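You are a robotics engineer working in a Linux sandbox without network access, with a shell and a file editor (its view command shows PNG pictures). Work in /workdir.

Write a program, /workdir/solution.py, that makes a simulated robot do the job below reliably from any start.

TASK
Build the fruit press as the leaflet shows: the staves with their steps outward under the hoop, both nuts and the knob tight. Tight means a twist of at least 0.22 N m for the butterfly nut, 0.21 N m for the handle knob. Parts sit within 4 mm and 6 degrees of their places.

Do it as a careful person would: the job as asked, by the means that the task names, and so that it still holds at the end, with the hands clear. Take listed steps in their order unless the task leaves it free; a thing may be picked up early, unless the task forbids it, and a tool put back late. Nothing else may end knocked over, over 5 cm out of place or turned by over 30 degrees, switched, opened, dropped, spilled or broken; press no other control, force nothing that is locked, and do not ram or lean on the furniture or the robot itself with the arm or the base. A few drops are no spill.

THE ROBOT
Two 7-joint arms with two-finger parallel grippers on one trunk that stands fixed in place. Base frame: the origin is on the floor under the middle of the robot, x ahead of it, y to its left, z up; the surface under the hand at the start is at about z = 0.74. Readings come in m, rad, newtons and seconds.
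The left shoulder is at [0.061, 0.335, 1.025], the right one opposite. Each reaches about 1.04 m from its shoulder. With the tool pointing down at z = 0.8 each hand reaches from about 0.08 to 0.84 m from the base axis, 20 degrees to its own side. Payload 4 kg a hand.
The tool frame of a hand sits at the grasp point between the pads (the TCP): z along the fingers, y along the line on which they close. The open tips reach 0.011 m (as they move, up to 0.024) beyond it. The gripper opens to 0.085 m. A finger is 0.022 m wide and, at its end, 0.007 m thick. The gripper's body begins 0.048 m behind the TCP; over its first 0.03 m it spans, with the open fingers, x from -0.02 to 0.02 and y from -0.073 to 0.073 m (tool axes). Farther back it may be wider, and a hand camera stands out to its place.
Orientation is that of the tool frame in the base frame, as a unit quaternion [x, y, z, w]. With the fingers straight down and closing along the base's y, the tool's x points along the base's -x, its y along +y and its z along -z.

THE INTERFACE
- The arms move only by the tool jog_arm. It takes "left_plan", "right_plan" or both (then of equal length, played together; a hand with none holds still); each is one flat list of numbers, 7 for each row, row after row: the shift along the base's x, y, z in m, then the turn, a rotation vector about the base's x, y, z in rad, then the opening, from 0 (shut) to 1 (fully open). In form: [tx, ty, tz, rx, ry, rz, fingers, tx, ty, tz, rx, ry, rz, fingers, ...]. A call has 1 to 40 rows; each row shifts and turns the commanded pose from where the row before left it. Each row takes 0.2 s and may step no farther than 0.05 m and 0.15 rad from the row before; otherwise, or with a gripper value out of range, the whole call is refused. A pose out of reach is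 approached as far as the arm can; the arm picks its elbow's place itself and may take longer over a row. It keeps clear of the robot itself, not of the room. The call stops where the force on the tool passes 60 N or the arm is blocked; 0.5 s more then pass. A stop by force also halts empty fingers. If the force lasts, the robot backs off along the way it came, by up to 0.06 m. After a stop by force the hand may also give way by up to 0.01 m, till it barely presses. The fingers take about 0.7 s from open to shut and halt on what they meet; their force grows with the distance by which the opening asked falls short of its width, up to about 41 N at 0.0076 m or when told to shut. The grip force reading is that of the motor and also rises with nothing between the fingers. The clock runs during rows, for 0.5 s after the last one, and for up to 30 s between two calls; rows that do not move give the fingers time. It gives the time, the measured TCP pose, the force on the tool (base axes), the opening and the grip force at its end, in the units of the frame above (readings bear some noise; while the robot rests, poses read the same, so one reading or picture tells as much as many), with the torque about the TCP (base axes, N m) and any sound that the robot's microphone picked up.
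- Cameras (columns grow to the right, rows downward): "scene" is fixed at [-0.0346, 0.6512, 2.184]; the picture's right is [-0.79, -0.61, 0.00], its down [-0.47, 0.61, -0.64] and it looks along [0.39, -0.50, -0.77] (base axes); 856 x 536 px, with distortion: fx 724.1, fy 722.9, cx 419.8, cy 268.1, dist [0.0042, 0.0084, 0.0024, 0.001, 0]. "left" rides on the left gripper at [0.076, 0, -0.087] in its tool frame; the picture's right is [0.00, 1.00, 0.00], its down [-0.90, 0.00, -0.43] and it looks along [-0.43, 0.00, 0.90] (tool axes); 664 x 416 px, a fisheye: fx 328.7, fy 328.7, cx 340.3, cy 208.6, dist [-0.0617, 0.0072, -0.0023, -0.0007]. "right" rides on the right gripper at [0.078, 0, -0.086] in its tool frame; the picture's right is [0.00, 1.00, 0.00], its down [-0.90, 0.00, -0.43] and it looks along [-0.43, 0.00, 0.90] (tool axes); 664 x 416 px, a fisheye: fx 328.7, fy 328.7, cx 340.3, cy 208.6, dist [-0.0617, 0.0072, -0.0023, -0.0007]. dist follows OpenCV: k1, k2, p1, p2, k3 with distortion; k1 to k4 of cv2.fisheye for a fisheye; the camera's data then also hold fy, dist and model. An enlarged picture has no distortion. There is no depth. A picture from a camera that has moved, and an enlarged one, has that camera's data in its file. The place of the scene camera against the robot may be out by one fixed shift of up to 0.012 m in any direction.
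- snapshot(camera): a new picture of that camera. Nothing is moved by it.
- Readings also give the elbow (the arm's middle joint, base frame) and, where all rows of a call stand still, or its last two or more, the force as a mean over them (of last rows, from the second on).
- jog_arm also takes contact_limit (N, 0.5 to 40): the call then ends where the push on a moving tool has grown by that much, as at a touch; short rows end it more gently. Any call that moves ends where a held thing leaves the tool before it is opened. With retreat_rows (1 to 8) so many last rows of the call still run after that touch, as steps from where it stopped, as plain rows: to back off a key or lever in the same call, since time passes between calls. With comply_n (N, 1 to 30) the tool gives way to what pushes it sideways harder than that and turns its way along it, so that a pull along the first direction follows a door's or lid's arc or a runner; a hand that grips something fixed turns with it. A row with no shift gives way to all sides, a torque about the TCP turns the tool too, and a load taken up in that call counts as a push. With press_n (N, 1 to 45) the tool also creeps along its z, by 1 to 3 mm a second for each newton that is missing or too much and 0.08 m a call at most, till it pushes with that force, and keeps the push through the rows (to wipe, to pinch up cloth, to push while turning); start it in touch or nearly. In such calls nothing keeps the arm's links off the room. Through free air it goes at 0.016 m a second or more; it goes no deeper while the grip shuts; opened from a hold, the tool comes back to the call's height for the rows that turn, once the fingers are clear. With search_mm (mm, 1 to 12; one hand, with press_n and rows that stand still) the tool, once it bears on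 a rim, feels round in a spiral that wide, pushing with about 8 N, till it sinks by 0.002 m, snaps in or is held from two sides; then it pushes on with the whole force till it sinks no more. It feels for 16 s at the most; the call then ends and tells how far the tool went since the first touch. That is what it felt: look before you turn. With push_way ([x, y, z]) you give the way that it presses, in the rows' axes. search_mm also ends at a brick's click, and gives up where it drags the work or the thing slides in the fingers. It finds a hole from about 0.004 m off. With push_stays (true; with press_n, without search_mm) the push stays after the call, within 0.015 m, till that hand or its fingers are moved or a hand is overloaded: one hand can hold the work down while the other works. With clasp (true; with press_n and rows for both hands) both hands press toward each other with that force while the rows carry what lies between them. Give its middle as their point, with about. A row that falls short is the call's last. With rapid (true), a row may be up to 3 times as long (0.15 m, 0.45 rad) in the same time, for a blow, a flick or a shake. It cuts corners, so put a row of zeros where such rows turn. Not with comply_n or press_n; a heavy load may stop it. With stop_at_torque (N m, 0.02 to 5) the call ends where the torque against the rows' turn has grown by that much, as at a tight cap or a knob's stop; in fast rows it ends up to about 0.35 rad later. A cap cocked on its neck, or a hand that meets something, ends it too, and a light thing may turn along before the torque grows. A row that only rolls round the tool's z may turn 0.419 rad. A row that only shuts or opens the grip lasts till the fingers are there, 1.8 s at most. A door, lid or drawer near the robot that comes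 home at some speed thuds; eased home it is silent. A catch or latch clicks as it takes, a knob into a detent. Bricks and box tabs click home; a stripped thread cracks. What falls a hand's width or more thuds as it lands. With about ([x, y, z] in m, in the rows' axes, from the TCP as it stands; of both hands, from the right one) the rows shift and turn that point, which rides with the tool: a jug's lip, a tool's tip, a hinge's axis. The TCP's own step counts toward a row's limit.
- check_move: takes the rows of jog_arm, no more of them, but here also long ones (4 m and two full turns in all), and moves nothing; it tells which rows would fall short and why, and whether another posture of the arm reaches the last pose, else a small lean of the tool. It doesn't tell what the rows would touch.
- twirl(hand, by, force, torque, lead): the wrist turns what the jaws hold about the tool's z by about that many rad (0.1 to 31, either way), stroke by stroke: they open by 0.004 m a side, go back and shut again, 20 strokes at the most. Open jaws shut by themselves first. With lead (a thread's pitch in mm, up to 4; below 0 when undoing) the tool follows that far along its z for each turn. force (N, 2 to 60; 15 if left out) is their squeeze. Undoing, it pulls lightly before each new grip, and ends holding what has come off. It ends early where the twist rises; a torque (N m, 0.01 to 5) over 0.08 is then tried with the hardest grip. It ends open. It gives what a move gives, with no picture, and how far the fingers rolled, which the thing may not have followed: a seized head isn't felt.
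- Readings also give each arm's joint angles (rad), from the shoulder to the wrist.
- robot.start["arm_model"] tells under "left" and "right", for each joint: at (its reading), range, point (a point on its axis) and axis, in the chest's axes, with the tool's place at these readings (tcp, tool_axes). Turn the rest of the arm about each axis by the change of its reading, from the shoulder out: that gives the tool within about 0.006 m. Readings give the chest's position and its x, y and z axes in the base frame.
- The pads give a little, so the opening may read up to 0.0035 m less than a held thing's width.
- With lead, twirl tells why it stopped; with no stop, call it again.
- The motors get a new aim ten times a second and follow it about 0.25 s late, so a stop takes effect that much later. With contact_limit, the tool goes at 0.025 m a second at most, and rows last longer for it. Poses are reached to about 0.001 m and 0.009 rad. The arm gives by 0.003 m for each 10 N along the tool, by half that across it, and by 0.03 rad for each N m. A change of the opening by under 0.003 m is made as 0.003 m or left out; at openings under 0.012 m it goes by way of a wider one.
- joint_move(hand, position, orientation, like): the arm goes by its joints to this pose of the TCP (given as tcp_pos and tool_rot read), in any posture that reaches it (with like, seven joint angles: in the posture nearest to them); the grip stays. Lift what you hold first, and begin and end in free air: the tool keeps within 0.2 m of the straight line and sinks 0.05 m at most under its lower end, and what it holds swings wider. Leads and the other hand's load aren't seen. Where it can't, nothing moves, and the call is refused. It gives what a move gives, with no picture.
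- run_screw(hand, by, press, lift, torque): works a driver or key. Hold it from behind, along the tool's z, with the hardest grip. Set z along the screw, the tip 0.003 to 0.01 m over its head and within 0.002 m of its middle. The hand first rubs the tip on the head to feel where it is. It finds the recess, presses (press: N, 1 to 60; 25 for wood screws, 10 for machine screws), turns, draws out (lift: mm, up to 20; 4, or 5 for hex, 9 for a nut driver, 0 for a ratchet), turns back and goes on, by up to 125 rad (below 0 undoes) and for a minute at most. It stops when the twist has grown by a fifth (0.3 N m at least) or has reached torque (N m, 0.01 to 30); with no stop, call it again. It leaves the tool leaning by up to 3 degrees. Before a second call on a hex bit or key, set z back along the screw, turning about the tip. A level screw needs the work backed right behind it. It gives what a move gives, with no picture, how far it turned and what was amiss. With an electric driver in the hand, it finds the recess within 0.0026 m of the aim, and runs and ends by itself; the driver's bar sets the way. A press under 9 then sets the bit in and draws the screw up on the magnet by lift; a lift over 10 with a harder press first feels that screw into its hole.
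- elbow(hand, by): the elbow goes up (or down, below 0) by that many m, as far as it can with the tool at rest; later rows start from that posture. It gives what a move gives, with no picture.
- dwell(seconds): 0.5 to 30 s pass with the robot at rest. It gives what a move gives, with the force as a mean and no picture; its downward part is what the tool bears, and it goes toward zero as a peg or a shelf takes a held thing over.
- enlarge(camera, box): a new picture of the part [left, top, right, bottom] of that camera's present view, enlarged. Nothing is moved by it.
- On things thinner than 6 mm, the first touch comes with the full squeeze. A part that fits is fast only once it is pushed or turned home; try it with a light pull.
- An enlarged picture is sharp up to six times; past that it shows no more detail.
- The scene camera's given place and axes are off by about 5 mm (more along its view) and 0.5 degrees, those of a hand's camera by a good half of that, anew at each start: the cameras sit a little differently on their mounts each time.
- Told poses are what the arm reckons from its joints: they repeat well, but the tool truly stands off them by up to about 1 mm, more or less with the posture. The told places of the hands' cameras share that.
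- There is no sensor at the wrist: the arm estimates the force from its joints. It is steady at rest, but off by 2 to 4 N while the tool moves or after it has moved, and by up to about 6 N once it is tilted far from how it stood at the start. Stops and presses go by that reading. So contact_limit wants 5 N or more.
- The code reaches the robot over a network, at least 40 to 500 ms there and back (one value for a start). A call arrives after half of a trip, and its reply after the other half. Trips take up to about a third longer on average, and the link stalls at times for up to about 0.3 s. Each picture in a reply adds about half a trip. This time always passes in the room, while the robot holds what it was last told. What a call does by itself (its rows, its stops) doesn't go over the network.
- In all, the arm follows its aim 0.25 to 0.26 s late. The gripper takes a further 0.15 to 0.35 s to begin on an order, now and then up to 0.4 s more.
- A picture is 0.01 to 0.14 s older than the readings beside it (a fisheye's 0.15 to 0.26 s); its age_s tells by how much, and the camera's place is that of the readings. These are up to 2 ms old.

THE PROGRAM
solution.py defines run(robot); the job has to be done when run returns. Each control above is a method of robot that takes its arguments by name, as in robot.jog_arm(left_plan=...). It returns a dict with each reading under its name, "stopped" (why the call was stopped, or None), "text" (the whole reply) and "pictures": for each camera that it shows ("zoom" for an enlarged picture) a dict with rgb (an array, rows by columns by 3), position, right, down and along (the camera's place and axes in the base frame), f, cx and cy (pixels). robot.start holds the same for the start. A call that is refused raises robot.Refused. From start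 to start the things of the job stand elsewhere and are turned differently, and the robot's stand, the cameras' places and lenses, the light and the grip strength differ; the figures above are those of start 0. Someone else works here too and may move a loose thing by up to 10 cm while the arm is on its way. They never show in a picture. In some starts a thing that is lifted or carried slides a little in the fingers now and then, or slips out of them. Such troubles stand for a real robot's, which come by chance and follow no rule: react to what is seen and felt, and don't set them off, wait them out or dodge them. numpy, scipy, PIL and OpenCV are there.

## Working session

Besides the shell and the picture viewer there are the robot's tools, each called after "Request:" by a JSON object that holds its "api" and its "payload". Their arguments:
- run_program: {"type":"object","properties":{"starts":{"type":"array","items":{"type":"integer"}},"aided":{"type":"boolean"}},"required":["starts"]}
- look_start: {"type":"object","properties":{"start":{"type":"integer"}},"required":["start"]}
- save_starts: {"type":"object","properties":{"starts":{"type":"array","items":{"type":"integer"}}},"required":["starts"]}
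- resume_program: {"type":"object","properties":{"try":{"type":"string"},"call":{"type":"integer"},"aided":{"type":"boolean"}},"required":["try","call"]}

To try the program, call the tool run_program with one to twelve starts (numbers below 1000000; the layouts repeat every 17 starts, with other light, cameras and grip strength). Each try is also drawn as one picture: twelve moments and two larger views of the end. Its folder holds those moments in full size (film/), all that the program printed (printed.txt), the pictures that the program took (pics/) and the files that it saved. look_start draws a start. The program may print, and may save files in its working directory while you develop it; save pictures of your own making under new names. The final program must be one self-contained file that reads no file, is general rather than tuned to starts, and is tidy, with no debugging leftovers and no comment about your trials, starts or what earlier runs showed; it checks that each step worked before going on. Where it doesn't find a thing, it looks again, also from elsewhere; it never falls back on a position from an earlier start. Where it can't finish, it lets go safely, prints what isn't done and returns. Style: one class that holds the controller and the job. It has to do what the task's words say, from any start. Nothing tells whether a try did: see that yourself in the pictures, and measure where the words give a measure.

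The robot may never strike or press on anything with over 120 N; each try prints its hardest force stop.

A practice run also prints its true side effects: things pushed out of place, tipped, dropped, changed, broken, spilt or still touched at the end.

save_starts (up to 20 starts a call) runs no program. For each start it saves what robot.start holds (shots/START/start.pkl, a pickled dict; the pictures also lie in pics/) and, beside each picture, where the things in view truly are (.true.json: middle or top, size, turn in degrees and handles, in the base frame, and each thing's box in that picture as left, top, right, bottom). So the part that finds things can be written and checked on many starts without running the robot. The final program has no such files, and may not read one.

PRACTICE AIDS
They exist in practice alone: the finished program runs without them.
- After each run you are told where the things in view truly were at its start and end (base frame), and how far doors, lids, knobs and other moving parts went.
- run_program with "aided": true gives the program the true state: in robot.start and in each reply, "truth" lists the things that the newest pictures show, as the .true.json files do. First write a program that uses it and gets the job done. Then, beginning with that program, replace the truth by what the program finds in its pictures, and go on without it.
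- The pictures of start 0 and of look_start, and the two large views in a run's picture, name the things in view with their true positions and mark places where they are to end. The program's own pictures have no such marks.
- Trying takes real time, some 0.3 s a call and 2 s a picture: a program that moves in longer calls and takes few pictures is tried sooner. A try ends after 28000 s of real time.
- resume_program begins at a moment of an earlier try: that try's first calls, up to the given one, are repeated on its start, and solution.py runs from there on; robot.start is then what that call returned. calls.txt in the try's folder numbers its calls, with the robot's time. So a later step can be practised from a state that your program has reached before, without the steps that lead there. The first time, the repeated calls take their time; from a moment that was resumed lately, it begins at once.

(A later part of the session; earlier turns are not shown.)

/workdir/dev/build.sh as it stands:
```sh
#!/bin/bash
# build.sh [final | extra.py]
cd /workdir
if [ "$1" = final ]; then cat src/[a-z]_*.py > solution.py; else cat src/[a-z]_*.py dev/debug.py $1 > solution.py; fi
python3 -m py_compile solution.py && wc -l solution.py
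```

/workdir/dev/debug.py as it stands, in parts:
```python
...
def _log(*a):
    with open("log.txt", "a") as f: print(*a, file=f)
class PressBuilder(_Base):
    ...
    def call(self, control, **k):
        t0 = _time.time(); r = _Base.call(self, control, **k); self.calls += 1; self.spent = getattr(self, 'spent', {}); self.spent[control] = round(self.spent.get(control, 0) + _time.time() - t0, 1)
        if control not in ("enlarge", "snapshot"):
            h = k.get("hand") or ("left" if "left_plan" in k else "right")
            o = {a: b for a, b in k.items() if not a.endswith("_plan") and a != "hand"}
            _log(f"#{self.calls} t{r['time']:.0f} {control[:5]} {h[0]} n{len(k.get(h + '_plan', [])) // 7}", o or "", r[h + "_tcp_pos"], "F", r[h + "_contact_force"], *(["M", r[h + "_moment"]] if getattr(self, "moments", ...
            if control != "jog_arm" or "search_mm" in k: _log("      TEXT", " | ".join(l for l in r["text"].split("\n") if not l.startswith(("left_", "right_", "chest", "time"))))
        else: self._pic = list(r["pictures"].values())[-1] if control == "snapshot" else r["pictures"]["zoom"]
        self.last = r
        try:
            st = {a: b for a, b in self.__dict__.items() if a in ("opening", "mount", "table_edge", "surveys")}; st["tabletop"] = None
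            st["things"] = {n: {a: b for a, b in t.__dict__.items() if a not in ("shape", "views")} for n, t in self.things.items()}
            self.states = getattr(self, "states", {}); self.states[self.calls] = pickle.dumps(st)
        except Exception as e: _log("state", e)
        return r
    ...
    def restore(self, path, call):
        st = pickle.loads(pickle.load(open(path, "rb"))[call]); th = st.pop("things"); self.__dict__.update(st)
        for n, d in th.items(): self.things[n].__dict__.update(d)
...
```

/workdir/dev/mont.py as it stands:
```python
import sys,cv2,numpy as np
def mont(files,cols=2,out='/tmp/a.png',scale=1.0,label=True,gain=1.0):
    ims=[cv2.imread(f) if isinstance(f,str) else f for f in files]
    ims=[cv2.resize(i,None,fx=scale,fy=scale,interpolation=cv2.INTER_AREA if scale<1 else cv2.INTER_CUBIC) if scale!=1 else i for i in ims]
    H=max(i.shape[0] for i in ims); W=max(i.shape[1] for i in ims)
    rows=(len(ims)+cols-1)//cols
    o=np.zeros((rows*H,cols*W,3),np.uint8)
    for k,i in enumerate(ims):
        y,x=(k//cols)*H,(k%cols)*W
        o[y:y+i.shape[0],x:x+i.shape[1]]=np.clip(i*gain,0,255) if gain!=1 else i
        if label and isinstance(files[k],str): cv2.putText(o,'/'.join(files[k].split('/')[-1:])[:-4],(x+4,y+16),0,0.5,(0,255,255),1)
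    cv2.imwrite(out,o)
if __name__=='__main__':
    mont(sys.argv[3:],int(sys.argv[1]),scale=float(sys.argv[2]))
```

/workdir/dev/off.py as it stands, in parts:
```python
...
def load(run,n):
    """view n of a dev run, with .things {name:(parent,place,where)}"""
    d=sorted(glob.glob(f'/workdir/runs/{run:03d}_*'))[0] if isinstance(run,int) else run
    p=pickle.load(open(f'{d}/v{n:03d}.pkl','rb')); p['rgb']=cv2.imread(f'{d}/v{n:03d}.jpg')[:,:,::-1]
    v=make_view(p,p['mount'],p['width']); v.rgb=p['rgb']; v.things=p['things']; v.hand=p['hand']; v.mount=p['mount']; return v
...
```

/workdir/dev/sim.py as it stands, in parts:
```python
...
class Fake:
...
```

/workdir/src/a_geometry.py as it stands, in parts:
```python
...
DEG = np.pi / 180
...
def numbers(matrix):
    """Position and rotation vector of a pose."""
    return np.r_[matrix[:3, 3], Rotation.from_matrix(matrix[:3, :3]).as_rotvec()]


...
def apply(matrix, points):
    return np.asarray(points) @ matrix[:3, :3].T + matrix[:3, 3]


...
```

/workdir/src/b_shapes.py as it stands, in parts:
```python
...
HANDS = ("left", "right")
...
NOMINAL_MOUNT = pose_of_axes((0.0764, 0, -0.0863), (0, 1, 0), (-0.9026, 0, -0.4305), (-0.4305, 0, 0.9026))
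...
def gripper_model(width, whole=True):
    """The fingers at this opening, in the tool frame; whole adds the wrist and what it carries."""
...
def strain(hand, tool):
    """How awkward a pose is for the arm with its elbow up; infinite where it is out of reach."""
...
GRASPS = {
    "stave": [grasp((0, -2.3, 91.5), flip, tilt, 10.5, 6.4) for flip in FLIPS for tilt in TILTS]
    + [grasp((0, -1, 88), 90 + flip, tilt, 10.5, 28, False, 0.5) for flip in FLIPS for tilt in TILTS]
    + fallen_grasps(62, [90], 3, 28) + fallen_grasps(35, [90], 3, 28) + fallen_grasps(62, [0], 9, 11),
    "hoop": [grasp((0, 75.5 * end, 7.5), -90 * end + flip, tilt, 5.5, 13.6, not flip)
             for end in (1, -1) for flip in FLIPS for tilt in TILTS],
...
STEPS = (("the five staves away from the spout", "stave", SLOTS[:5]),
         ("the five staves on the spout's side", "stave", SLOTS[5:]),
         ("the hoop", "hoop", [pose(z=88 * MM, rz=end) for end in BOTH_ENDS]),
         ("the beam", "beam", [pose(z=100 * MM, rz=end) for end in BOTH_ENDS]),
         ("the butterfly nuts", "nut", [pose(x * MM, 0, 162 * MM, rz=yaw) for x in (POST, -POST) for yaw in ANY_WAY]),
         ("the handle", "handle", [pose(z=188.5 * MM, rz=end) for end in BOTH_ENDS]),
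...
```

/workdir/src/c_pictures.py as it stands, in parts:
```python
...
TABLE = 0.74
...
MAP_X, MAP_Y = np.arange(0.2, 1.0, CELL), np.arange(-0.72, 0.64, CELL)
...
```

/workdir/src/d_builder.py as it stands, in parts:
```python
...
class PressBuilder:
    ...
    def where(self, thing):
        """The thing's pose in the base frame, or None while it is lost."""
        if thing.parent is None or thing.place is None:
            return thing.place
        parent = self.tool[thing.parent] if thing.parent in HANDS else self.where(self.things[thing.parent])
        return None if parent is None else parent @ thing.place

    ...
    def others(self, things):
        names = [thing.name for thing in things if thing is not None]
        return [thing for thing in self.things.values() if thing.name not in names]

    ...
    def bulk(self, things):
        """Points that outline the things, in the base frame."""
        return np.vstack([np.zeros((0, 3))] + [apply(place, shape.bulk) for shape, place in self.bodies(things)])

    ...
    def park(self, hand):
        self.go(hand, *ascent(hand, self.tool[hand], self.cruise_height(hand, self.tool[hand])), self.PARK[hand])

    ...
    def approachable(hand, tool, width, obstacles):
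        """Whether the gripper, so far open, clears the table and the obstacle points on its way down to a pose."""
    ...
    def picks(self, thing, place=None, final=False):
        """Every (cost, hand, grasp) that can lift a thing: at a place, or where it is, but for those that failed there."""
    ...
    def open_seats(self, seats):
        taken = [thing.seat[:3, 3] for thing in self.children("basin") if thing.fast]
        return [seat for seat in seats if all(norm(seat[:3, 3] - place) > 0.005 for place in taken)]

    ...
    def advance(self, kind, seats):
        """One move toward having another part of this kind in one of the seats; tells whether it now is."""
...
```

```bash
cd /workdir; sed -n 378,482p runs/031_start12/log.txt | cut -c1-230
```

```text
#286 t555 jog_a l n5  [0.5767, -0.0538, 0.8875] F [-1.4, 0.4, -1.6] w 0.0182 q7 -1.351 el 1.27 
    v95 fit basin+9 ag 0.58 n 530 d [-0.1 -0.2 -0.5  0.6  0.   2.7]
    v95 fit stave 8+0 ag 0.76 n 159 d [ 0.  -0.   0.1 -0.8  4.3  2.5]
    v95 fit stave 8+0 ag 0.78 n 159 d [-0.1 -0.1  1.3 -1.2  4.8  3.5]
    SETBACK no way was found to move the stave 6
#288 t556 jog_a l n1  [0.5767, -0.0538, 0.8873] F [-1.5, 0.2, -1.4] w 0.0182 q7 -1.351 el 1.27 
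#289 t557 jog_a r n1  [0.45, -0.499, 1.0801] F [-0.3, -1.3, -0.5] w 0.0851 q7 -1.182 el 1.43 
#290 t562 jog_a l n20  [0.4194, 0.4809, 1.0803] F [-1.7, -0.7, 0.1] w 0.0182 q7 -1.164 el 1.44 
#291 t567 jog_a l n15  [0.6111, 0.0999, 1.0303] F [-1.4, 1.3, -0.8] w 0.0851 q7 -2.019 el 1.34 
#293 t570 jog_a l n11  [0.4201, 0.25, 1.0599] F [-1.8, 0.7, -0.5] w 0.0851 q7 -1.812 el 1.44 
#295 t574 jog_a l n11  [0.601, 0.4203, 1.0498] F [-1.6, 0.9, 0.2] w 0.0851 q7 -1.419 el 1.37 
#297 t576 jog_a r n3  [0.4197, -0.4799, 1.0801] F [0.4, -2.6, -1.4] w 0.0851 q7 -1.192 el 1.44 
#298 t579 jog_a r n14  [0.6094, -0.1394, 1.0294] F [0.4, 0.7, -0.8] w 0.0851 q7 -1.976 el 1.35 
#300 t583 jog_a r n11  [0.4199, -0.3003, 1.0599] F [1.2, 0.0, -0.1] w 0.0851 q7 -1.674 el 1.44 
#302 t586 jog_a r n11  [0.5999, -0.48, 1.0502] F [0.4, -1.4, -2.4] w 0.0851 q7 -1.316 el 1.36 
SURVEY edge 0.324 {'leaflet': [0.782, 0.033, 0.071], 'basin': [0.547, -0.01, -0.035], 'beam': [0.648, -0.249, 1.498], 'rack 1': [0.648, 0.349, 1.611], 'rack 2': [0.574, 0.306, 1.475], 'hoop': [0.42, 0.341, 2.337], 'handle': [0.513
#304 t589 jog_a l n2  [0.6008, 0.4206, 1.05] F [-0.7, 0.4, 0.0] w 0.0851 q7 -1.419 el 1.38 
#305 t595 jog_a l n25  [0.5531, 0.179, 0.9561] F [-1.3, 1.3, 0.0] w 0.0465 q7 0.37 el 1.31 
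    v102 fit stave 6+0 ag 0.59 n 181 d [-0.3  0.  -1.2 -6.   2.  -0.9]
#307 t598 jog_a l n6  [0.5537, 0.1771, 0.8666] F [-0.8, 0.6, 1.9] w 0.0465 q7 0.288 el 1.28 
    v103 fit stave 6+0 ag 0.61 n 179 d [-0.  -0.1 -0.4  2.  -2.1  0.2]
#309 t601 jog_a l n6  [0.5545, 0.177, 0.8009] F [-1.4, 0.5, -0.7] w 0.0465 q7 0.25 el 1.25 
    v104 fit stave 6+0 ag 0.69 n 176 d [ -0.    0.2   0.3 -12.    1.1   6.1]
#311 t604 jog_a l n3 {'contact_limit': 12} [0.5551, 0.1767, 0.7666] F [-0.2, -0.4, 1.3] w 0.0465 q7 0.244 el 1.23 
#312 t605 jog_a l n1  [0.5552, 0.1767, 0.7669] F [-0.2, -0.4, 1.4] w 0.0281 q7 0.244 el 1.23 
#313 t606 jog_a l n2  [0.5546, 0.1765, 0.7849] F [-1.3, 0.0, -1.6] w 0.0281 q7 0.244 el 1.24 
#314 t611 jog_a l n20  [0.6543, 0.1353, 0.7981] F [-1.6, -0.3, 1.6] w 0.0281 q7 0.801 el 1.19 
    v105 fit stave 6+0 ag 0.69 n 154 d [-0.3 -0.  -0.2 -0.1 -4.3 -0.1]
    v105 fit stave 6+0 ag 0.74 n 154 d [-1.4 -0.  -0.8 -0.1 14.8 -0. ]
#316 t614 jog_a l n2 {'contact_limit': 12} [0.6537, 0.136, 0.7814] F [-1.2, 0.0, 1.4] w 0.0281 q7 0.787 el 1.18 
#317 t616 jog_a l n9 {'contact_limit': 6} [0.6546, 0.1353, 0.7671] F [-1.4, 0.0, 0.9] w 0.0281 q7 0.778 el 1.18 STOP in row 7 (left hand): limit was asked; the commanded pose now lies on the row's li
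#318 t617 jog_a l n1  [0.6546, 0.1354, 0.767] F [-1.3, 0.1, 0.9] w 0.0399 q7 0.778 el 1.18 
#319 t619 jog_a l n5  [0.6542, 0.1355, 0.8076] F [-0.8, 0.8, -1.4] w 0.0399 q7 0.808 el 1.2 
    v106 fit stave 6+0 ag 0.68 n 177 d [ 0.2 -1.1 -1.6 -6.5 -4.9 -1.8]
#321 t622 jog_a l n7  [0.6538, 0.1356, 0.9558] F [-1.5, -0.1, -0.8] w 0.0399 q7 0.974 el 1.24 
#322 t626 jog_a l n13  [0.6551, 0.1578, 0.9556] F [-0.9, -0.8, 1.1] w 0.0459 q7 1.264 el 1.25 
    v107 fit stave 6+0 ag 0.75 n 157 d [ 0.4  0.8 -0.8 23.3  2.1  2.4]
#324 t628 jog_a l n6  [0.6543, 0.1577, 0.8662] F [-0.8, -0.8, 1.4] w 0.0459 q7 1.3 el 1.21 
    v108 fit stave 6+0 ag 0.72 n 157 d [ 0.1 -0.1  0.5  3.2 -0.5  0.2]
#326 t630 jog_a l n6  [0.6548, 0.1581, 0.8018] F [-1.7, -0.6, 0.7] w 0.0459 q7 1.356 el 1.17 
    v109 fit stave 6+0 ag 0.75 n 155 d [ 0.  -0.5  0.5 -1.  -0.8  4.9]
#328 t633 jog_a l n3 {'contact_limit': 12} [0.6542, 0.1583, 0.7659] F [-2.3, 0.7, 0.8] w 0.0459 q7 1.367 el 1.15 
#329 t635 jog_a l n1  [0.6544, 0.1583, 0.7663] F [-2.4, 0.6, 0.9] w 0.0281 q7 1.367 el 1.15 
#330 t637 jog_a l n2  [0.6546, 0.1584, 0.7846] F [-0.5, -1.3, -1.2] w 0.0281 q7 1.356 el 1.16 
#331 t645 jog_a l n40  [0.6361, 0.1431, 0.9812] F [-2.7, 0.4, -0.5] w 0.0281 q7 -1.536 el 1.31 
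#332 t648 jog_a l n8  [0.6355, 0.1417, 0.8194] F [-1.0, -1.4, 1.1] w 0.0281 q7 -1.698 el 1.13 
    v110 fit stave 6+0 ag 0.83 n 116 d [-0.2 -0.  -0.1  0.3 -1.7 -0.2]
    v110 fit stave 6+0 ag 0.88 n 116 d [ -1.1   0.    0.7  -0.4 -19.1   1. ]
#334 t650 jog_a l n2 {'contact_limit': 12} [0.6356, 0.1412, 0.8024] F [-1.7, -1.1, 0.9] w 0.0281 q7 -1.698 el 1.11 
#335 t652 jog_a l n9 {'contact_limit': 6} [0.6358, 0.1413, 0.7901] F [-1.8, -0.5, 1.0] w 0.0281 q7 -1.7 el 1.1 STOP in row 7 (left hand): limit was asked; the commanded pose now lies on the row's li
#336 t653 jog_a l n1  [0.6358, 0.1413, 0.79] F [-1.8, -0.5, 0.3] w 0.0396 q7 -1.7 el 1.1 
#337 t655 jog_a l n5  [0.6356, 0.1409, 0.8299] F [-3.0, -0.9, -1.8] w 0.0399 q7 -1.702 el 1.15 
    v111 fit stave 6+0 ag 0.76 n 157 d [-0.6 -0.7  0.2  0.1  0.3 10.1]
    FIT stave 6 left 0.55
#339 t658 jog_a l n7  [0.6359, 0.1407, 0.9698] F [-2.2, 0.4, -2.3] w 0.0399 q7 -1.602 el 1.3 
#340 t664 jog_a l n19  [0.6566, 0.1289, 0.9536] F [-1.8, 0.7, 0.2] w 0.0248 q7 1.333 el 1.22 
    v112 fit stave 6+0 ag 0.95 n 121 d [  0.6   1.1   0.   -0.1  -0.1 -12.2]
#342 t666 jog_a l n6  [0.657, 0.1302, 0.8803] F [-1.8, -0.1, 0.2] w 0.0248 q7 1.283 el 1.2 
    v113 fit stave 6+0 ag 0.85 n 178 d [-0.6 -0.4 -0.  -0.2 -0.1 -2.5]
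#344 t669 jog_a l n3 {'contact_limit': 12} [0.657, 0.1292, 0.8445] F [-1.4, 0.3, 1.3] w 0.0248 q7 1.257 el 1.18 
#345 t670 jog_a l n1  [0.657, 0.1291, 0.8445] F [-1.7, 0.3, 1.2] w 0.0063 q7 1.257 el 1.18 
#346 t671 jog_a l n2  [0.6571, 0.1295, 0.8637] F [-2.1, 0.6, -1.8] w 0.0063 q7 1.269 el 1.19 
#347 t677 jog_a l n32  [0.619, 0.0325, 1.0341] F [-1.6, 0.2, -0.5] w 0.0063 q7 3.056 el 1.19 
    SETBACK the left hand fell short
#348 t678 jog_a l n1  [0.619, 0.0325, 1.0344] F [-1.7, 0.4, -0.5] w 0.0063 q7 3.056 el 1.19 
#349 t683 jog_a l n23  [0.4805, 0.0505, 1.0797] F [0.0, -0.5, -1.0] w 0.0063 q7 0.48 el 1.34 
#351 t687 jog_a l n11  [0.6, 0.2702, 1.0504] F [-1.6, -0.7, 0.0] w 0.0063 q7 0.944 el 1.3 
#353 t690 jog_a l n11  [0.4507, 0.4704, 1.0799] F [0.1, -0.8, -0.3] w 0.0063 q7 1.211 el 1.35 
#355 t693 jog_a r n9  [0.4193, -0.4798, 1.0794] F [1.3, -1.1, -2.8] w 0.0851 q7 -1.183 el 1.44 
#356 t697 jog_a r n14  [0.4804, -0.1001, 1.0806] F [1.0, -1.8, -1.5] w 0.0851 q7 -2.178 el 1.41 
#358 t700 jog_a r n11  [0.5993, -0.3295, 1.0501] F [2.8, 0.0, -1.4] w 0.0851 q7 -1.66 el 1.38 
#360 t704 jog_a r n11  [0.45, -0.4992, 1.08] F [0.0, -0.4, -1.0] w 0.0851 q7 -1.213 el 1.43 
SURVEY edge 0.324 {'leaflet': [0.782, 0.033, 0.071], 'basin': [0.549, -0.012, -0.045], 'beam': [0.648, -0.249, 1.498], 'rack 1': [0.648, 0.349, 1.611], 'rack 2': [0.574, 0.306, 1.475], 'hoop': [0.42, 0.341, 2.337], 'handle': [0.51
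#362 t711 jog_a l n26  [0.6524, 0.1584, 0.8735] F [-2.6, 0.1, 0.6] w 0.0063 q7 2.78 el 1.16 
    v120 fit stave 6+0 ag 0.52 n 165 d [-0.   0.   0.   0.2 -1.6  0. ]
    v120 fit stave 6+0 ag 0.75 n 165 d [-0.4  0.   1.6  0.  10.9 -0.3]
#364 t713 jog_a l n2 {'contact_limit': 12} [0.6541, 0.1576, 0.8582] F [-2.0, 0.3, 1.2] w 0.0063 q7 2.782 el 1.15 
#365 t715 jog_a l n9 {'contact_limit': 6} [0.6548, 0.158, 0.845] F [-2.0, 0.3, 2.7] w 0.0063 q7 2.777 el 1.14 STOP in row 7 (left hand): limit was asked; the commanded pose now lies on the row's li
#366 t717 jog_a l n1  [0.6548, 0.158, 0.845] F [-2.0, 0.3, 2.4] w 0.0182 q7 2.777 el 1.14 
#367 t719 jog_a l n5  [0.6543, 0.1576, 0.8851] F [0.2, 0.6, -1.6] w 0.0182 q7 2.803 el 1.16 
    v121 fit stave 6+0 ag 0.71 n 178 d [-0.2 -0.6 -0.2 -0.3  0.  -0. ]
#369 t720 jog_a r n1  [0.4501, -0.4992, 1.0799] F [-0.3, -0.2, -1.3] w 0.0851 q7 -1.213 el 1.43 
#370 t725 jog_a l n23  [0.4207, 0.4794, 1.0804] F [-1.2, -1.4, -0.1] w 0.0182 q7 1.29 el 1.36 
#371 t730 jog_a l n15  [0.6102, 0.1006, 1.0299] F [-1.1, 1.1, -0.1] w 0.0851 q7 0.803 el 1.28 
#373 t733 jog_a l n11  [0.42, 0.2501, 1.0604] F [-0.3, -1.1, -0.1] w 0.0851 q7 0.759 el 1.39 
#375 t737 jog_a l n11  [0.6004, 0.421, 1.0493] F [-2.1, 1.1, -0.1] w 0.0851 q7 1.241 el 1.3 
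#377 t739 jog_a r n3  [0.42, -0.48, 1.08] F [-0.1, -0.7, -0.6] w 0.0851 q7 -1.225 el 1.44 
#378 t742 jog_a r n14  [0.6098, -0.1396, 1.0296] F [0.6, 0.3, -2.7] w 0.0851 q7 -2.004 el 1.35 
#380 t746 jog_a r n11  [0.4198, -0.3, 1.0602] F [0.5, -1.5, -1.1] w 0.0851 q7 -1.691 el 1.44 
#382 t749 jog_a r n11  [0.6001, -0.4803, 1.0494] F [0.4, -0.3, -1.9] w 0.0851 q7 -1.37 el 1.36 
SURVEY edge 0.324 {'leaflet': [0.782, 0.033, 0.071], 'basin': [0.548, -0.011, -0.038], 'beam': [0.648, -0.249, 1.5], 'rack 1': [0.649, 0.349, 1.608], 'rack 2': [0.575, 0.306, 1.476], 'hoop': [0.421, 0.341, 2.338], 'handle': [0.513
    FIT stave 6 left 0.32
#384 t752 jog_a l n2  [0.6003, 0.4209, 1.0495] F [-1.5, 1.0, -0.3] w 0.0851 q7 1.241 el 1.3 
#385 t758 jog_a l n21  [0.6553, 0.1566, 0.9547] F [-1.0, 0.4, 0.0] w 0.0244 q7 2.896 el 1.21 
    v128 fit stave 6+0 ag 0.84 n 126 d [-0.  -0.  -0.  -0.1 -0.1 14.7]
#387 t760 jog_a l n6  [0.6554, 0.1582, 0.8807] F [-1.2, 0.1, 0.5] w 0.0244 q7 2.815 el 1.17 
    v129 fit stave 6+0 ag 0.80 n 178 d [-0.6  0.1 -0.2 -0.3 -0.1 -0.8]
#389 t763 jog_a l n3 {'contact_limit': 12} [0.655, 0.1572, 0.8459] F [-1.3, 1.8, 1.8] w 0.0244 q7 2.782 el 1.15 
#390 t765 jog_a l n1  [0.655, 0.1571, 0.8462] F [-1.3, 1.7, 1.8] w 0.0063 q7 2.782 el 1.15 
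#391 t766 jog_a l n2  [0.6549, 0.1576, 0.8638] F [-0.9, -1.0, -0.6] w 0.0063 q7 2.794 el 1.16 
#392 t769 jog_a l n21  [0.6471, 0.1361, 1.0362] F [-0.9, 0.9, -0.5] w 0.0063 q7 3.056 el 1.19 
    SETBACK the left hand fell short
#393 t770 jog_a l n1  [0.6472, 0.1361, 1.036] F [-1.0, 0.9, -0.5] w 0.0063 q7 3.063 el 1.19 
#394 t775 jog_a l n22  [0.4804, 0.0495, 1.0797] F [-0.8, -0.4, -0.1] w 0.0063 q7 0.506 el 1.34 
#396 t778 jog_a l n11  [0.6004, 0.2708, 1.051] F [-2.9, -0.5, -0.2] w 0.0063 q7 0.981 el 1.31 
```

```bash
cd /workdir; python3 - <<'E'
import pickle,numpy as np
s=pickle.load(open('shots/0/start.pkl','rb'))
import pprint; pprint.pprint(s['arm_model'],width=160)
E
head -5 runs/031_start12/calls.txt
```

```text
{'left': {'at': [0.27716, 0.62151, -0.41277, 1.14127, 0.23876, 1.42454, 2.48692],
          'axis': [[0.0, 0.0, -1.0],
                   [0.2736, 0.9618, 0.0],
                   [0.56, -0.1593, 0.813],
                   [0.5643, 0.7919, -0.2335],
                   [0.7847, -0.6023, -0.1463],
                   [0.609, 0.7932, 0.0005],
                   [-0.0001, 0.0008, -1.0]],
          'point': [[0.06, 0.33, -0.1284],
                    [0.0615, 0.3352, 0.0],
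                    [0.181, 0.3078, 0.171],
                    [0.2952, 0.2692, 0.3436],
                    [0.4552, 0.1386, 0.3146],
                    [0.5382, 0.0747, 0.2991],
                    [0.5381, 0.0747, 0.1316]],
          'range': [[-3.05433, 3.05433],
                    [-2.19911, 2.19911],
                    [-3.05433, 3.05433],
                    [0.03491, 2.53073],
                    [-3.05433, 3.05433],
                    [-2.04204, 2.04204],
                    [-3.05433, 3.05433]],
          'slides': [False, False, False, False, False, False, False],
          'tcp': [0.5381, 0.0748, -0.0104],
          'tool_axes': [[-1.0, 0.0001, 0.0001], [0.0001, 1.0, 0.0008], [-0.0001, 0.0008, -1.0]]},
 'right': {'at': [0.5058, 0.39636, 0.97285, 1.53205, -0.33091, 1.38701, -2.64993],
           'axis': [[0.0, 0.0, 1.0],
                    [-0.4845, 0.8748, 0.0],
                    [-0.3377, -0.187, -0.9225],
                    [0.3943, 0.8618, -0.319],
                    [-0.8671, 0.4639, 0.1814],
                    [0.4718, 0.8817, 0.0004],
                    [-0.0015, 0.0003, 1.0]],
           'point': [[0.06, -0.33, -0.1284],
                     [0.0626, -0.3347, 0.0],
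                     [0.1367, -0.3009, 0.1941],
                     [0.2103, -0.2561, 0.3861],
                     [0.3935, -0.3473, 0.3463],
                     [0.4855, -0.3963, 0.3271],
                     [0.4858, -0.3962, 0.1596]],
           'range': [[-3.05433, 3.05433],
                     [-2.19911, 2.19911],
                     [-3.05433, 3.05433],
                     [0.03491, 2.53073],
                     [-3.05433, 3.05433],
                     [-2.04204, 2.04204],
                     [-3.05433, 3.05433]],
           'slides': [False, False, False, False, False, False, False],
           'tcp': [0.486, -0.3962, 0.0176],
           'tool_axes': [[-1.0, -0.0003, -0.0015], [-0.0003, 1.0, -0.0003], [0.0015, -0.0003, -1.0]]}}
1 8.5 s jog_arm
2 17.1 s jog_arm
3 17.3 s enlarge
4 17.8 s enlarge
5 18.2 s enlarge
```

```bash
cd /workdir; sed -i 's/"q7", r\[h + "_joint angles"\]\[6\], "el"/"q", " ".join(f"{q:.1f}" for q in r[h + "_joint angles"]), "el"/' dev/debug.py; cat > dev/x.py <<'E'
def MAIN(b):
    b.restore("/workdir/runs/031_start12/states.pkl", 303)
    b.unsettled = False
    b.tabletop = (MAP_X > b.table_edge + 0.004)[:, None] & (np.abs(MAP_Y) < 0.55)
    for _ in range(3):
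        try: b.advance("stave", b.open_seats(STEPS[1][2]))
        except RuntimeError as e: _log("SETBACK", e); break
    b.park("left"); 
    _log(b.reading["left_joint angles"])
    r = b.robot.check_move(left_plan=[0, 0, 0.01, 0, 0, 0, 1]); _log(r["text"])
    b.call("joint_move", hand="left", position=list(b.PARK["left"][:3, 3]), orientation=list(Rotation.from_matrix(b.PARK["left"][:3, :3]).as_quat()), like=[0, 0.4, -0.3, 1.5, 0, 1.3, -1.2])
E
dev/build.sh dev/x.py; sed -n 1,8p runs/031_start12/log.txt | cut -c1-200; sed -n 300,305p runs/031_start12/calls.txt
```

```text
1622 solution.py
#1 t8 jog_a r n39  [0.4207, -0.4801, 1.0806] F [0.2, 1.1, -1.0] w 0.0851 q7 -1.134 el 1.44 
#2 t17 jog_a l n39  [0.4205, 0.4808, 1.0807] F [-1.4, -0.5, 0.6] w 0.0851 q7 -1.201 el 1.44 
#9 t21 jog_a r n3  [0.4202, -0.4808, 1.0805] F [0.1, -0.2, -2.3] w 0.0851 q7 -1.131 el 1.44 
#10 t25 jog_a r n14  [0.4783, -0.0993, 1.0799] F [0.6, -0.2, -1.9] w 0.0851 q7 -2.114 el 1.41 
#12 t28 jog_a r n11  [0.6003, -0.3308, 1.0494] F [0.5, -0.1, -0.9] w 0.0851 q7 -1.564 el 1.38 
#14 t32 jog_a r n11  [0.45, -0.4996, 1.0799] F [-0.6, 0.1, -0.3] w 0.0851 q7 -1.145 el 1.43 
#16 t34 jog_a l n3  [0.4199, 0.48, 1.0797] F [-1.3, 0.4, 0.9] w 0.0851 q7 -1.203 el 1.44 
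#17 t37 jog_a l n15  [0.48, 0.05, 1.0798] F [-1.0, 1.2, 1.1] w 0.0851 q7 -2.295 el 1.39 
300 582.6 s jog_arm
301 582.9 s snapshot
302 586.2 s jog_arm
303 586.4 s snapshot
304 589.0 s jog_arm
305 595.4 s jog_arm
```

Request:
{"api": "resume_program", "payload": {"try": "031_start12", "call": 303}}

```text
start 12: the program ran to its end; ended at 591 s after 4 calls; force stops 0; side effects: none; picture: runs/032_start12/film.png
truly, at the start (base frame, m): press basin middle [0.629, 0.022, 0.829], turned 3.0 degrees; stave middle [0.584, 0.376, 0.796], turned 84.0 degrees; stave middle [0.58, 0.34, 0.796], turned 84.0 degrees; stave middle [0.577, 0.305, 0.796], turned 84.0 degrees; stave middle [0.573, 0.269, 0.796], turned 84.0 degrees; stave middle [0.569, 0.233, 0.796], turned 84.0 degrees; stave middle [0.649, 0.419, 0.796], turned 92.0 degrees; stave middle [0.651, 0.383, 0.796], turned 92.0 degrees; stave middle [0.652, 0.347, 0.796], turned 92.0 degrees; stave middle [0.653, 0.311, 0.796], turned 92.0 degrees; stave middle [0.654, 0.275, 0.796], turned 92.0 degrees; hoop middle [0.422, 0.339, 0.748], turned 134.0 degrees; press beam middle [0.648, -0.247, 0.796], turned -94.0 degrees; press handle middle [0.513, -0.333, 0.746], turned 104.0 degrees; butterfly nut middle [0.405, 0.119, 0.75], turned 96.0 degrees; butterfly nut middle [0.477, -0.138, 0.75], turned -90.0 degrees
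truly, at the end (base frame, m): press basin middle [0.548, -0.025, 0.829], turned -3.0 degrees; stave middle [0.497, 0.009, 0.8], turned 69.0 degrees; stave middle [0.495, -0.025, 0.8], turned 105.0 degrees; stave middle [0.579, -0.056, 0.8], turned -147.0 degrees; stave middle [0.602, 0.005, 0.8], turned -75.0 degrees; stave middle [0.543, 0.197, 0.746], turned -149.0 degrees; stave middle [0.514, -0.054, 0.8], turned 141.0 degrees; stave middle [0.546, -0.066, 0.8], turned 177.0 degrees; stave middle [0.518, 0.036, 0.8], turned 33.0 degrees; stave middle [0.551, 0.046, 0.8], turned -3.0 degrees; stave middle [0.583, 0.033, 0.8], turned -39.0 degrees; hoop middle [0.422, 0.339, 0.748], turned 134.0 degrees; press beam middle [0.648, -0.247, 0.796], turned -94.0 degrees; press handle middle [0.513, -0.333, 0.746], turned 104.0 degrees; butterfly nut middle [0.405, 0.119, 0.75], turned 96.0 degrees; butterfly nut middle [0.477, -0.138, 0.75], turned -90.0 degrees
```

```bash
cd /workdir; cat runs/032_start12/log.txt | cut -c1-250 | tail -30
```

```text
SETBACK no way was found to move the stave 6
#1 t590 jog_a l n9  [0.4203, 0.4806, 1.0801] F [-1.0, -0.6, -1.3] w 0.0851 q -0.4 0.2 0.0 1.5 -0.0 1.4 -1.2 el 1.44 
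[-0.391, 0.194, 0.009, 1.531, -0.002, 1.421, -1.171]
every row is in reach
#2 t591 joint l n0 {'position': [np.float64(0.42), np.float64(0.48), np.float64(1.08)], 'orientation': [np.float64(0.7071067811865477), np.float64(0.7071067811865475), np.float64(4.3297802811774664e-17), np.float64(4.329780281177467e-17)], 'like': [0
      TEXT 
real 4 {'jog_arm': 2.8, 'joint_move': 1.0}
```

```bash
cd /workdir/dev; cat off.py; cat > st.py <<'E'
from sim import *
def state(run, call, cls=Dry):
    b = cls(Fake()); S = pickle.load(open(f'/workdir/runs/{run}/states.pkl','rb'))
    st = pickle.loads(S[call if call > 0 else max(S)]); th = st.pop("things"); b.__dict__.update(st)
    for n, d in th.items(): b.things[n].__dict__.update(d)
    return b
def why(b, thing):
    place = b.where(thing); obstacles = np.vstack((b.bulk(b.others([thing])), apply(place, thing.shape.bulk)))
    for hand, grip in itertools.product(HANDS, GRASPS[thing.kind]):
        tool = place @ grip.place; tilt = np.arccos(-tool[2,2]) / DEG
        if tilt < 60 and np.isfinite(strain(hand, tool)):
            g = gripper_model(round(grip.width + b.GAP, 3))
            print(hand, 'w', grip.width, 'tilt', round(tilt), 'gtilt', round(np.arccos(-grip.place[2,2]) / DEG), 'at', np.round(grip.place[:3,3]*1000), 'strain', round(strain(hand, tool), 2), 'sight', round((tool @ NOMINAL_MOUNT)[2, 2], 2), 'low', round((apply(tool, g.bulk)[:, 2].min() - TABLE) * 1000, 1), 'appr', b.approachable(hand, tool, grip.width + b.GAP, obstacles))
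E
python3 - <<'E'
from st import *
for run, call, name in (('031_start12', 303, 'stave 6'), ('031_start12', 304, 'stave 6')):
    b = state(run, call); t = b.things[name]; print(numbers(t.place).round(4), len(t.misses)); why(b, t); print(len(b.picks(t)))
E
```

```text
import sys,pickle,time,glob
exec(''.join(open(f).read() for f in sorted(glob.glob('/workdir/src/[a-c]_*.py'))))
from mont import mont
from layouts import truth
def pic(path):
    p=pickle.load(open(path+'.pkl','rb')); p['rgb']=cv2.imread(path+'.png')[:,:,::-1]; return p
def view_of(path,mount=NOMINAL_MOUNT):
    p=pic(path); v=make_view(p,mount,p.get('width',FULL_WIDTH)); v.rgb=p['rgb']; return v
def draw(v,sets,scale=1):
    im=cv2.resize(np.ascontiguousarray(v.rgb[:,:,::-1]),None,fx=scale,fy=scale)
    for (b,bl),col in zip(sets,[(0,255,0),(255,255,0),(255,0,255)]*9):
        for u in project(v,visible_edges(v,b,bl)[0]): cv2.circle(im,tuple(np.round(((u+.5)*scale-.5)*16).astype(int)),10,col,-1,cv2.LINE_AA,4)
    return im
PADS=pads_model()
def calib(d):
    mount=NOMINAL_MOUNT
    for names,lim in((('f',),(.007,.007,.007,.008,.008,.008)),(('f','fa','fb'),(.002,.002,.002,.01,.01,.01))):
        vs=[view_of(d+n,mount) for n in names]
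        for v in vs: v.camera=mount
        m,sc=fit_edges(vs,[(PADS,np.eye(4))],lambda v:[],mount,lim); mount=inv(m)@mount
    return mount,sc
def load(run,n):
    """view n of a dev run, with .things {name:(parent,place,where)}"""
    d=sorted(glob.glob(f'/workdir/runs/{run:03d}_*'))[0] if isinstance(run,int) else run
    p=pickle.load(open(f'{d}/v{n:03d}.pkl','rb')); p['rgb']=cv2.imread(f'{d}/v{n:03d}.jpg')[:,:,::-1]
    v=make_view(p,p['mount'],p['width']); v.rgb=p['rgb']; v.things=p['things']; v.hand=p['hand']; v.mount=p['mount']; return v
np.set_printoptions(suppress=True,linewidth=200,precision=2)
[ 0.57  0.15  0.74  0.55 -1.92 -1.92] 0
left w 0.028 tilt 1 gtilt 90 at [ 0. 21. 62.] strain 0.1 sight -0.9 low 2.1 appr False
left w 0.028 tilt 20 gtilt 110 at [ 0. 23. 54.] strain 0.56 sight -0.7 low 3.0 appr False
left w 0.028 tilt 45 gtilt 135 at [ 0. 19. 43.] strain 1.21 sight -0.34 low 0.8 appr False
left w 0.028 tilt 55 gtilt 35 at [ 0. 15. 83.] strain 1.45 sight -0.16 low -20.1 appr False
left w 0.028 tilt 45 gtilt 45 at [ 0. 19. 81.] strain 1.2 sight -0.33 low 0.7 appr False
left w 0.028 tilt 35 gtilt 55 at [ 0. 21. 77.] strain 0.96 sight -0.49 low 2.1 appr False
left w 0.028 tilt 1 gtilt 90 at [ 0. 21. 62.] strain 0.85 sight -0.9 low 2.1 appr False
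left w 0.028 tilt 20 gtilt 70 at [ 0. 23. 43.] strain 0.7 sight -1.0 low 3.0 appr False
left w 0.028 tilt 1 gtilt 90 at [ 0. 21. 35.] strain 0.1 sight -0.9 low 2.2 appr False
left w 0.028 tilt 20 gtilt 110 at [ 0. 23. 27.] strain 0.56 sight -0.7 low 3.1 appr False
left w 0.028 tilt 45 gtilt 135 at [ 0. 19. 16.] strain 1.66 sight -0.34 low 1.0 appr False
left w 0.028 tilt 55 gtilt 35 at [ 0. 15. 56.] strain 1.45 sight -0.16 low -20.0 appr False
left w 0.028 tilt 45 gtilt 45 at [ 0. 19. 54.] strain 1.2 sight -0.33 low 0.8 appr False
left w 0.028 tilt 35 gtilt 55 at [ 0. 21. 50.] strain 0.97 sight -0.49 low 2.2 appr False
left w 0.028 tilt 20 gtilt 70 at [ 0. 23. 43.] strain 0.68 sight -0.7 low 3.0 appr False
left w 0.028 tilt 1 gtilt 90 at [ 0. 21. 35.] strain 0.93 sight -0.9 low 2.2 appr False
right w 0.028 tilt 1 gtilt 90 at [ 0. 21. 62.] strain 1.03 sight -0.9 low 2.1 appr False
right w 0.028 tilt 20 gtilt 110 at [ 0. 23. 54.] strain 0.67 sight -0.7 low 3.0 appr False
right w 0.028 tilt 45 gtilt 135 at [ 0. 19. 43.] strain 1.29 sight -0.34 low 0.8 appr False
right w 0.028 tilt 1 gtilt 90 at [ 0. 21. 62.] strain 0.97 sight -0.9 low 2.1 appr False
right w 0.028 tilt 20 gtilt 110 at [ 0. 23. 54.] strain 0.67 sight -0.99 low 3.0 appr False
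right w 0.028 tilt 45 gtilt 135 at [ 0. 19. 43.] strain 1.37 sight -0.94 low 0.8 appr False
right w 0.028 tilt 1 gtilt 90 at [ 0. 21. 35.] strain 0.79 sight -0.9 low 2.2 appr False
right w 0.028 tilt 20 gtilt 110 at [ 0. 23. 27.] strain 0.67 sight -0.7 low 3.1 appr False
right w 0.028 tilt 45 gtilt 135 at [ 0. 19. 16.] strain 1.29 sight -0.34 low 1.0 appr False
right w 0.028 tilt 1 gtilt 90 at [ 0. 21. 35.] strain 0.74 sight -0.9 low 2.2 appr False
right w 0.028 tilt 20 gtilt 110 at [ 0. 23. 27.] strain 0.68 sight -0.99 low 3.1 appr False
right w 0.028 tilt 45 gtilt 135 at [ 0. 19. 16.] strain 1.37 sight -0.94 low 1.0 appr False
0
[ 0.57  0.15  0.74  0.54 -1.92 -1.93] 1
left w 0.028 tilt 20 gtilt 70 at [ 0. 23. 70.] strain 0.7 sight -1.0 low 3.1 appr False
left w 0.028 tilt 1 gtilt 90 at [ 0. 21. 62.] strain 0.09 sight -0.9 low 2.3 appr False
left w 0.028 tilt 20 gtilt 110 at [ 0. 23. 54.] strain 0.57 sight -0.7 low 3.1 appr False
left w 0.028 tilt 45 gtilt 135 at [ 0. 19. 43.] strain 1.22 sight -0.33 low 0.9 appr False
left w 0.028 tilt 55 gtilt 35 at [ 0. 15. 83.] strain 1.44 sight -0.17 low -19.2 appr False
left w 0.028 tilt 45 gtilt 45 at [ 0. 19. 81.] strain 1.19 sight -0.33 low 0.9 appr False
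left w 0.028 tilt 35 gtilt 55 at [ 0. 21. 77.] strain 0.96 sight -0.49 low 2.3 appr False
left w 0.028 tilt 20 gtilt 70 at [ 0. 23. 70.] strain 0.66 sight -0.7 low 3.1 appr False
left w 0.028 tilt 1 gtilt 90 at [ 0. 21. 62.] strain 0.82 sight -0.9 low 2.3 appr False
left w 0.028 tilt 20 gtilt 110 at [ 0. 23. 54.] strain 1.88 sight -1.0 low 3.1 appr False
left w 0.028 tilt 20 gtilt 70 at [ 0. 23. 43.] strain 0.69 sight -1.0 low 3.1 appr False
left w 0.028 tilt 1 gtilt 90 at [ 0. 21. 35.] strain 0.09 sight -0.9 low 2.3 appr False
left w 0.028 tilt 20 gtilt 110 at [ 0. 23. 27.] strain 0.57 sight -0.7 low 3.1 appr True
left w 0.028 tilt 45 gtilt 135 at [ 0. 19. 16.] strain 1.73 sight -0.33 low 0.9 appr False
left w 0.028 tilt 55 gtilt 35 at [ 0. 15. 56.] strain 1.44 sight -0.17 low -19.2 appr False
left w 0.028 tilt 45 gtilt 45 at [ 0. 19. 54.] strain 1.2 sight -0.33 low 0.9 appr False
left w 0.028 tilt 35 gtilt 55 at [ 0. 21. 50.] strain 0.96 sight -0.49 low 2.3 appr False
left w 0.028 tilt 20 gtilt 70 at [ 0. 23. 43.] strain 0.67 sight -0.7 low 3.1 appr False
left w 0.028 tilt 1 gtilt 90 at [ 0. 21. 35.] strain 0.9 sight -0.9 low 2.3 appr False
right w 0.028 tilt 1 gtilt 90 at [ 0. 21. 62.] strain 1.08 sight -0.9 low 2.3 appr False
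right w 0.028 tilt 20 gtilt 110 at [ 0. 23. 54.] strain 0.72 sight -0.7 low 3.1 appr False
right w 0.028 tilt 45 gtilt 135 at [ 0. 19. 43.] strain 1.3 sight -0.33 low 0.9 appr False
right w 0.028 tilt 1 gtilt 90 at [ 0. 21. 62.] strain 1.02 sight -0.9 low 2.3 appr False
right w 0.028 tilt 20 gtilt 110 at [ 0. 23. 54.] strain 0.72 sight -1.0 low 3.1 appr False
right w 0.028 tilt 45 gtilt 135 at [ 0. 19. 43.] strain 1.37 sight -0.94 low 0.9 appr False
right w 0.028 tilt 1 gtilt 90 at [ 0. 21. 35.] strain 0.84 sight -0.9 low 2.3 appr False
right w 0.028 tilt 20 gtilt 110 at [ 0. 23. 27.] strain 0.68 sight -0.7 low 3.1 appr True
right w 0.028 tilt 45 gtilt 135 at [ 0. 19. 16.] strain 1.29 sight -0.33 low 0.9 appr False
right w 0.028 tilt 1 gtilt 90 at [ 0. 21. 35.] strain 0.78 sight -0.9 low 2.3 appr False
right w 0.028 tilt 20 gtilt 110 at [ 0. 23. 27.] strain 0.68 sight -1.0 low 3.1 appr True
right w 0.028 tilt 45 gtilt 135 at [ 0. 19. 16.] strain 1.38 sight -0.94 low 0.9 appr False
3
```

```bash
cd /workdir; cat > dev/x.py <<'E'
def MAIN(b):
    b.restore("/workdir/runs/031_start12/states.pkl", 304)
    b.unsettled = False; b.things["stave 6"].misses = []
    b.tabletop = (MAP_X > b.table_edge + 0.004)[:, None] & (np.abs(MAP_Y) < 0.55)
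    for _ in range(3):
        try: b.advance("stave", b.open_seats(STEPS[1][2]))
        except RuntimeError as e: _log("SETBACK", e); break
    b.park("left"); 
    _log(b.reading["left_joint angles"])
    b.call("joint_move", hand="left", position=b.PARK["left"][:3, 3].tolist(), orientation=Rotation.from_matrix(b.PARK["left"][:3, :3]).as_quat().tolist(), like=[-0.4, 0.2, 0, 1.5, 0, 1.4, -1.2])
E
dev/build.sh dev/x.py
```

```text
1621 solution.py
```

Request:
{"api": "resume_program", "payload": {"try": "031_start12", "call": 303}}

```text
start 12: the program ran to its end; ended at 682 s after 47 calls; force stops 0; side effects: press stave is still touched; picture: runs/033_start12/film.png
truly, at the start (base frame, m): press basin middle [0.629, 0.022, 0.829], turned 3.0 degrees; stave middle [0.584, 0.376, 0.796], turned 84.0 degrees; stave middle [0.58, 0.34, 0.796], turned 84.0 degrees; stave middle [0.577, 0.305, 0.796], turned 84.0 degrees; stave middle [0.573, 0.269, 0.796], turned 84.0 degrees; stave middle [0.569, 0.233, 0.796], turned 84.0 degrees; stave middle [0.649, 0.419, 0.796], turned 92.0 degrees; stave middle [0.651, 0.383, 0.796], turned 92.0 degrees; stave middle [0.652, 0.347, 0.796], turned 92.0 degrees; stave middle [0.653, 0.311, 0.796], turned 92.0 degrees; stave middle [0.654, 0.275, 0.796], turned 92.0 degrees; hoop middle [0.422, 0.339, 0.748], turned 134.0 degrees; press beam middle [0.648, -0.247, 0.796], turned -94.0 degrees; press handle middle [0.513, -0.333, 0.746], turned 104.0 degrees; butterfly nut middle [0.405, 0.119, 0.75], turned 96.0 degrees; butterfly nut middle [0.477, -0.138, 0.75], turned -90.0 degrees
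truly, at the end (base frame, m): press basin middle [0.548, -0.025, 0.829], turned -3.0 degrees; stave middle [0.497, 0.009, 0.8], turned 69.0 degrees; stave middle [0.495, -0.025, 0.8], turned 105.0 degrees; stave middle [0.579, -0.056, 0.8], turned -147.0 degrees; stave middle [0.602, 0.005, 0.8], turned -75.0 degrees; stave middle [0.418, 0.48, 1.026], turned 90.0 degrees; stave middle [0.514, -0.054, 0.8], turned 141.0 degrees; stave middle [0.546, -0.066, 0.8], turned 177.0 degrees; stave middle [0.518, 0.036, 0.8], turned 33.0 degrees; stave middle [0.551, 0.046, 0.8], turned -3.0 degrees; stave middle [0.583, 0.033, 0.8], turned -39.0 degrees; hoop middle [0.422, 0.339, 0.748], turned 134.0 degrees; press beam middle [0.648, -0.247, 0.796], turned -94.0 degrees; press handle middle [0.513, -0.333, 0.746], turned 104.0 degrees; butterfly nut middle [0.405, 0.119, 0.75], turned 96.0 degrees; butterfly nut middle [0.477, -0.138, 0.75], turned -90.0 degrees
{refusal}") from refusal
RuntimeError: joint_move was refused: it found no way there; nothing moved
```

```bash
cd /workdir; grep -v "    v[0-9]" runs/033_start12/log.txt | cut -c1-200 | tail -50
```

```text
#21 t627 jog_a l n6  [0.6549, 0.1568, 0.867] F [-1.9, -0.3, 0.2] w 0.0459 q -0.4 1.1 -1.0 1.2 0.3 1.0 1.3 el 1.21 
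#23 t629 jog_a l n6  [0.6548, 0.1571, 0.802] F [-1.6, 0.5, 1.2] w 0.0459 q -0.4 1.2 -1.0 1.2 0.3 0.9 1.3 el 1.17 
#25 t632 jog_a l n3 {'contact_limit': 12} [0.6538, 0.158, 0.7662] F [-1.5, 0.2, 1.6] w 0.0459 q -0.4 1.3 -0.9 1.2 0.3 0.9 1.4 el 1.15 
#26 t634 jog_a l n1  [0.6538, 0.158, 0.7664] F [-1.5, 0.3, 1.8] w 0.0281 q -0.4 1.3 -0.9 1.2 0.3 0.9 1.4 el 1.15 
#27 t636 jog_a l n2  [0.6538, 0.1579, 0.7843] F [-2.0, 0.4, -2.1] w 0.0281 q -0.4 1.2 -0.9 1.2 0.3 0.9 1.4 el 1.16 
#28 t644 jog_a l n40  [0.6351, 0.1423, 0.9812] F [-3.6, -0.2, -0.6] w 0.0281 q -0.6 0.8 -1.3 2.0 -1.0 -0.5 -1.5 el 1.32 
#29 t647 jog_a l n8  [0.6344, 0.141, 0.8195] F [-2.0, -0.7, 1.2] w 0.0281 q -0.5 1.3 -1.2 2.1 -0.4 -0.9 -1.7 el 1.14 
#31 t649 jog_a l n2 {'contact_limit': 12} [0.6362, 0.1411, 0.8027] F [-2.0, -0.7, 1.2] w 0.0281 q -0.5 1.4 -1.1 2.1 -0.4 -0.9 -1.7 el 1.12 
#32 t651 jog_a l n9 {'contact_limit': 6} [0.6365, 0.1407, 0.7905] F [-2.0, -0.2, 2.1] w 0.0281 q -0.5 1.4 -1.1 2.1 -0.4 -0.9 -1.7 el 1.1 STOP in row 6 (left hand): limit was asked; the commanded pose 
#33 t653 jog_a l n1  [0.6365, 0.1408, 0.7904] F [-2.2, -0.4, 1.6] w 0.0396 q -0.5 1.4 -1.1 2.1 -0.4 -0.9 -1.7 el 1.1 
#34 t654 jog_a l n5  [0.6364, 0.1408, 0.8308] F [-2.1, -0.8, -2.5] w 0.0399 q -0.6 1.3 -1.2 2.1 -0.5 -0.8 -1.7 el 1.15 
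    FIT stave 6 left 0.54
#36 t657 jog_a l n7  [0.6364, 0.1405, 0.9694] F [-2.7, 0.2, -1.1] w 0.0399 q -0.6 0.9 -1.3 2.1 -0.9 -0.5 -1.6 el 1.3 
#37 t663 jog_a l n19  [0.6573, 0.1279, 0.9539] F [-1.3, -0.2, 0.4] w 0.0248 q -0.0 1.1 -1.2 0.8 -2.1 -1.7 1.3 el 1.23 
#39 t665 jog_a l n6  [0.6579, 0.13, 0.8796] F [-0.6, -0.3, 1.0] w 0.0248 q -0.1 1.2 -1.2 0.9 -2.1 -1.5 1.3 el 1.2 
#41 t668 jog_a l n3 {'contact_limit': 12} [0.6583, 0.1287, 0.8456] F [-1.0, 1.2, 0.9] w 0.0248 q -0.1 1.2 -1.2 1.0 -2.1 -1.5 1.3 el 1.18 
#42 t669 jog_a l n1  [0.6583, 0.1286, 0.8457] F [-0.8, 0.8, 0.8] w 0.0063 q -0.1 1.2 -1.2 1.0 -2.1 -1.5 1.3 el 1.18 
#43 t670 jog_a l n2  [0.6579, 0.1288, 0.8635] F [-1.3, 0.7, -1.0] w 0.0063 q -0.1 1.2 -1.2 1.0 -2.1 -1.5 1.3 el 1.19 
#44 t676 jog_a l n32  [0.6209, 0.0352, 1.0361] F [-1.3, 0.6, -0.3] w 0.0063 q 0.3 1.2 -1.8 0.5 -1.6 -2.0 3.1 el 1.2 
SETBACK the left hand fell short
#45 t681 jog_a l n22  [0.4201, 0.48, 1.0803] F [-1.7, -0.6, -0.8] w 0.0063 q -1.3 0.6 -1.6 1.5 -2.5 -1.6 1.3 el 1.37 
[-1.279, 0.632, -1.588, 1.513, -2.501, -1.628, 1.302]
Traceback (most recent call last):
  File "solution.py", line 808, in call
    return self.note(getattr(self.robot, control)(**arguments))
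                     ~~~~~~~~~~~~~~~~~~~~~~~~~~~~^^^^^^^^^^^^^
Refused: it found no way there; nothing moved

The above exception was the direct cause of the following exception:

Traceback (most recent call last):
  File "solution.py", line 1608, in run
    try: MAIN(b)
         ~~~~^^^
  File "solution.py", line 1621, in MAIN
    b.call("joint_move", hand="left", position=b.PARK["left"][:3, 3].tolist(), orientation=Rotation.from_matrix(b.PARK["left"][:3, :3]).as_quat().tolist(), like=[-0.4, 0.2, 0, 1.5, 0, 1.4, -1.2])
    ~~~~~~^^^^^^^^^^^^^^^^^^^^^^^^^^^^^^^^^^^^^^^^^^^^^^^^^^^^^^^^^^^^^^^^^^^^^^^^^^^^^^^^^^^^^^^^^^^^^^^^^^^^^^^^^^^^^^^^^^^^^^^^^^^^^^^^^^^^^^^^^^^^^^^^^^^^^^^^^^^^^^^^^^^^^^^^^^^^^^^^^^^^^^^^^
  File "solution.py", line 1564, in call
    t0 = _time.time(); r = _Base.call(self, control, **k); self.calls += 1; self.spent = getattr(self, 'spent', {}); self.spent[control] = round(self.spent.get(control, 0) + _time.time() - t0, 1)
                           ~~~~~~~~~~^^^^^^^^^^^^^^^^^^^^
  File "solution.py", line 810, in call
    raise RuntimeError(f"{control} was refused: {refusal}") from refusal
RuntimeError: joint_move was refused: it found no way there; nothing moved

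real 118 {'jog_arm': 103.9, 'enlarge': 12.3}
```

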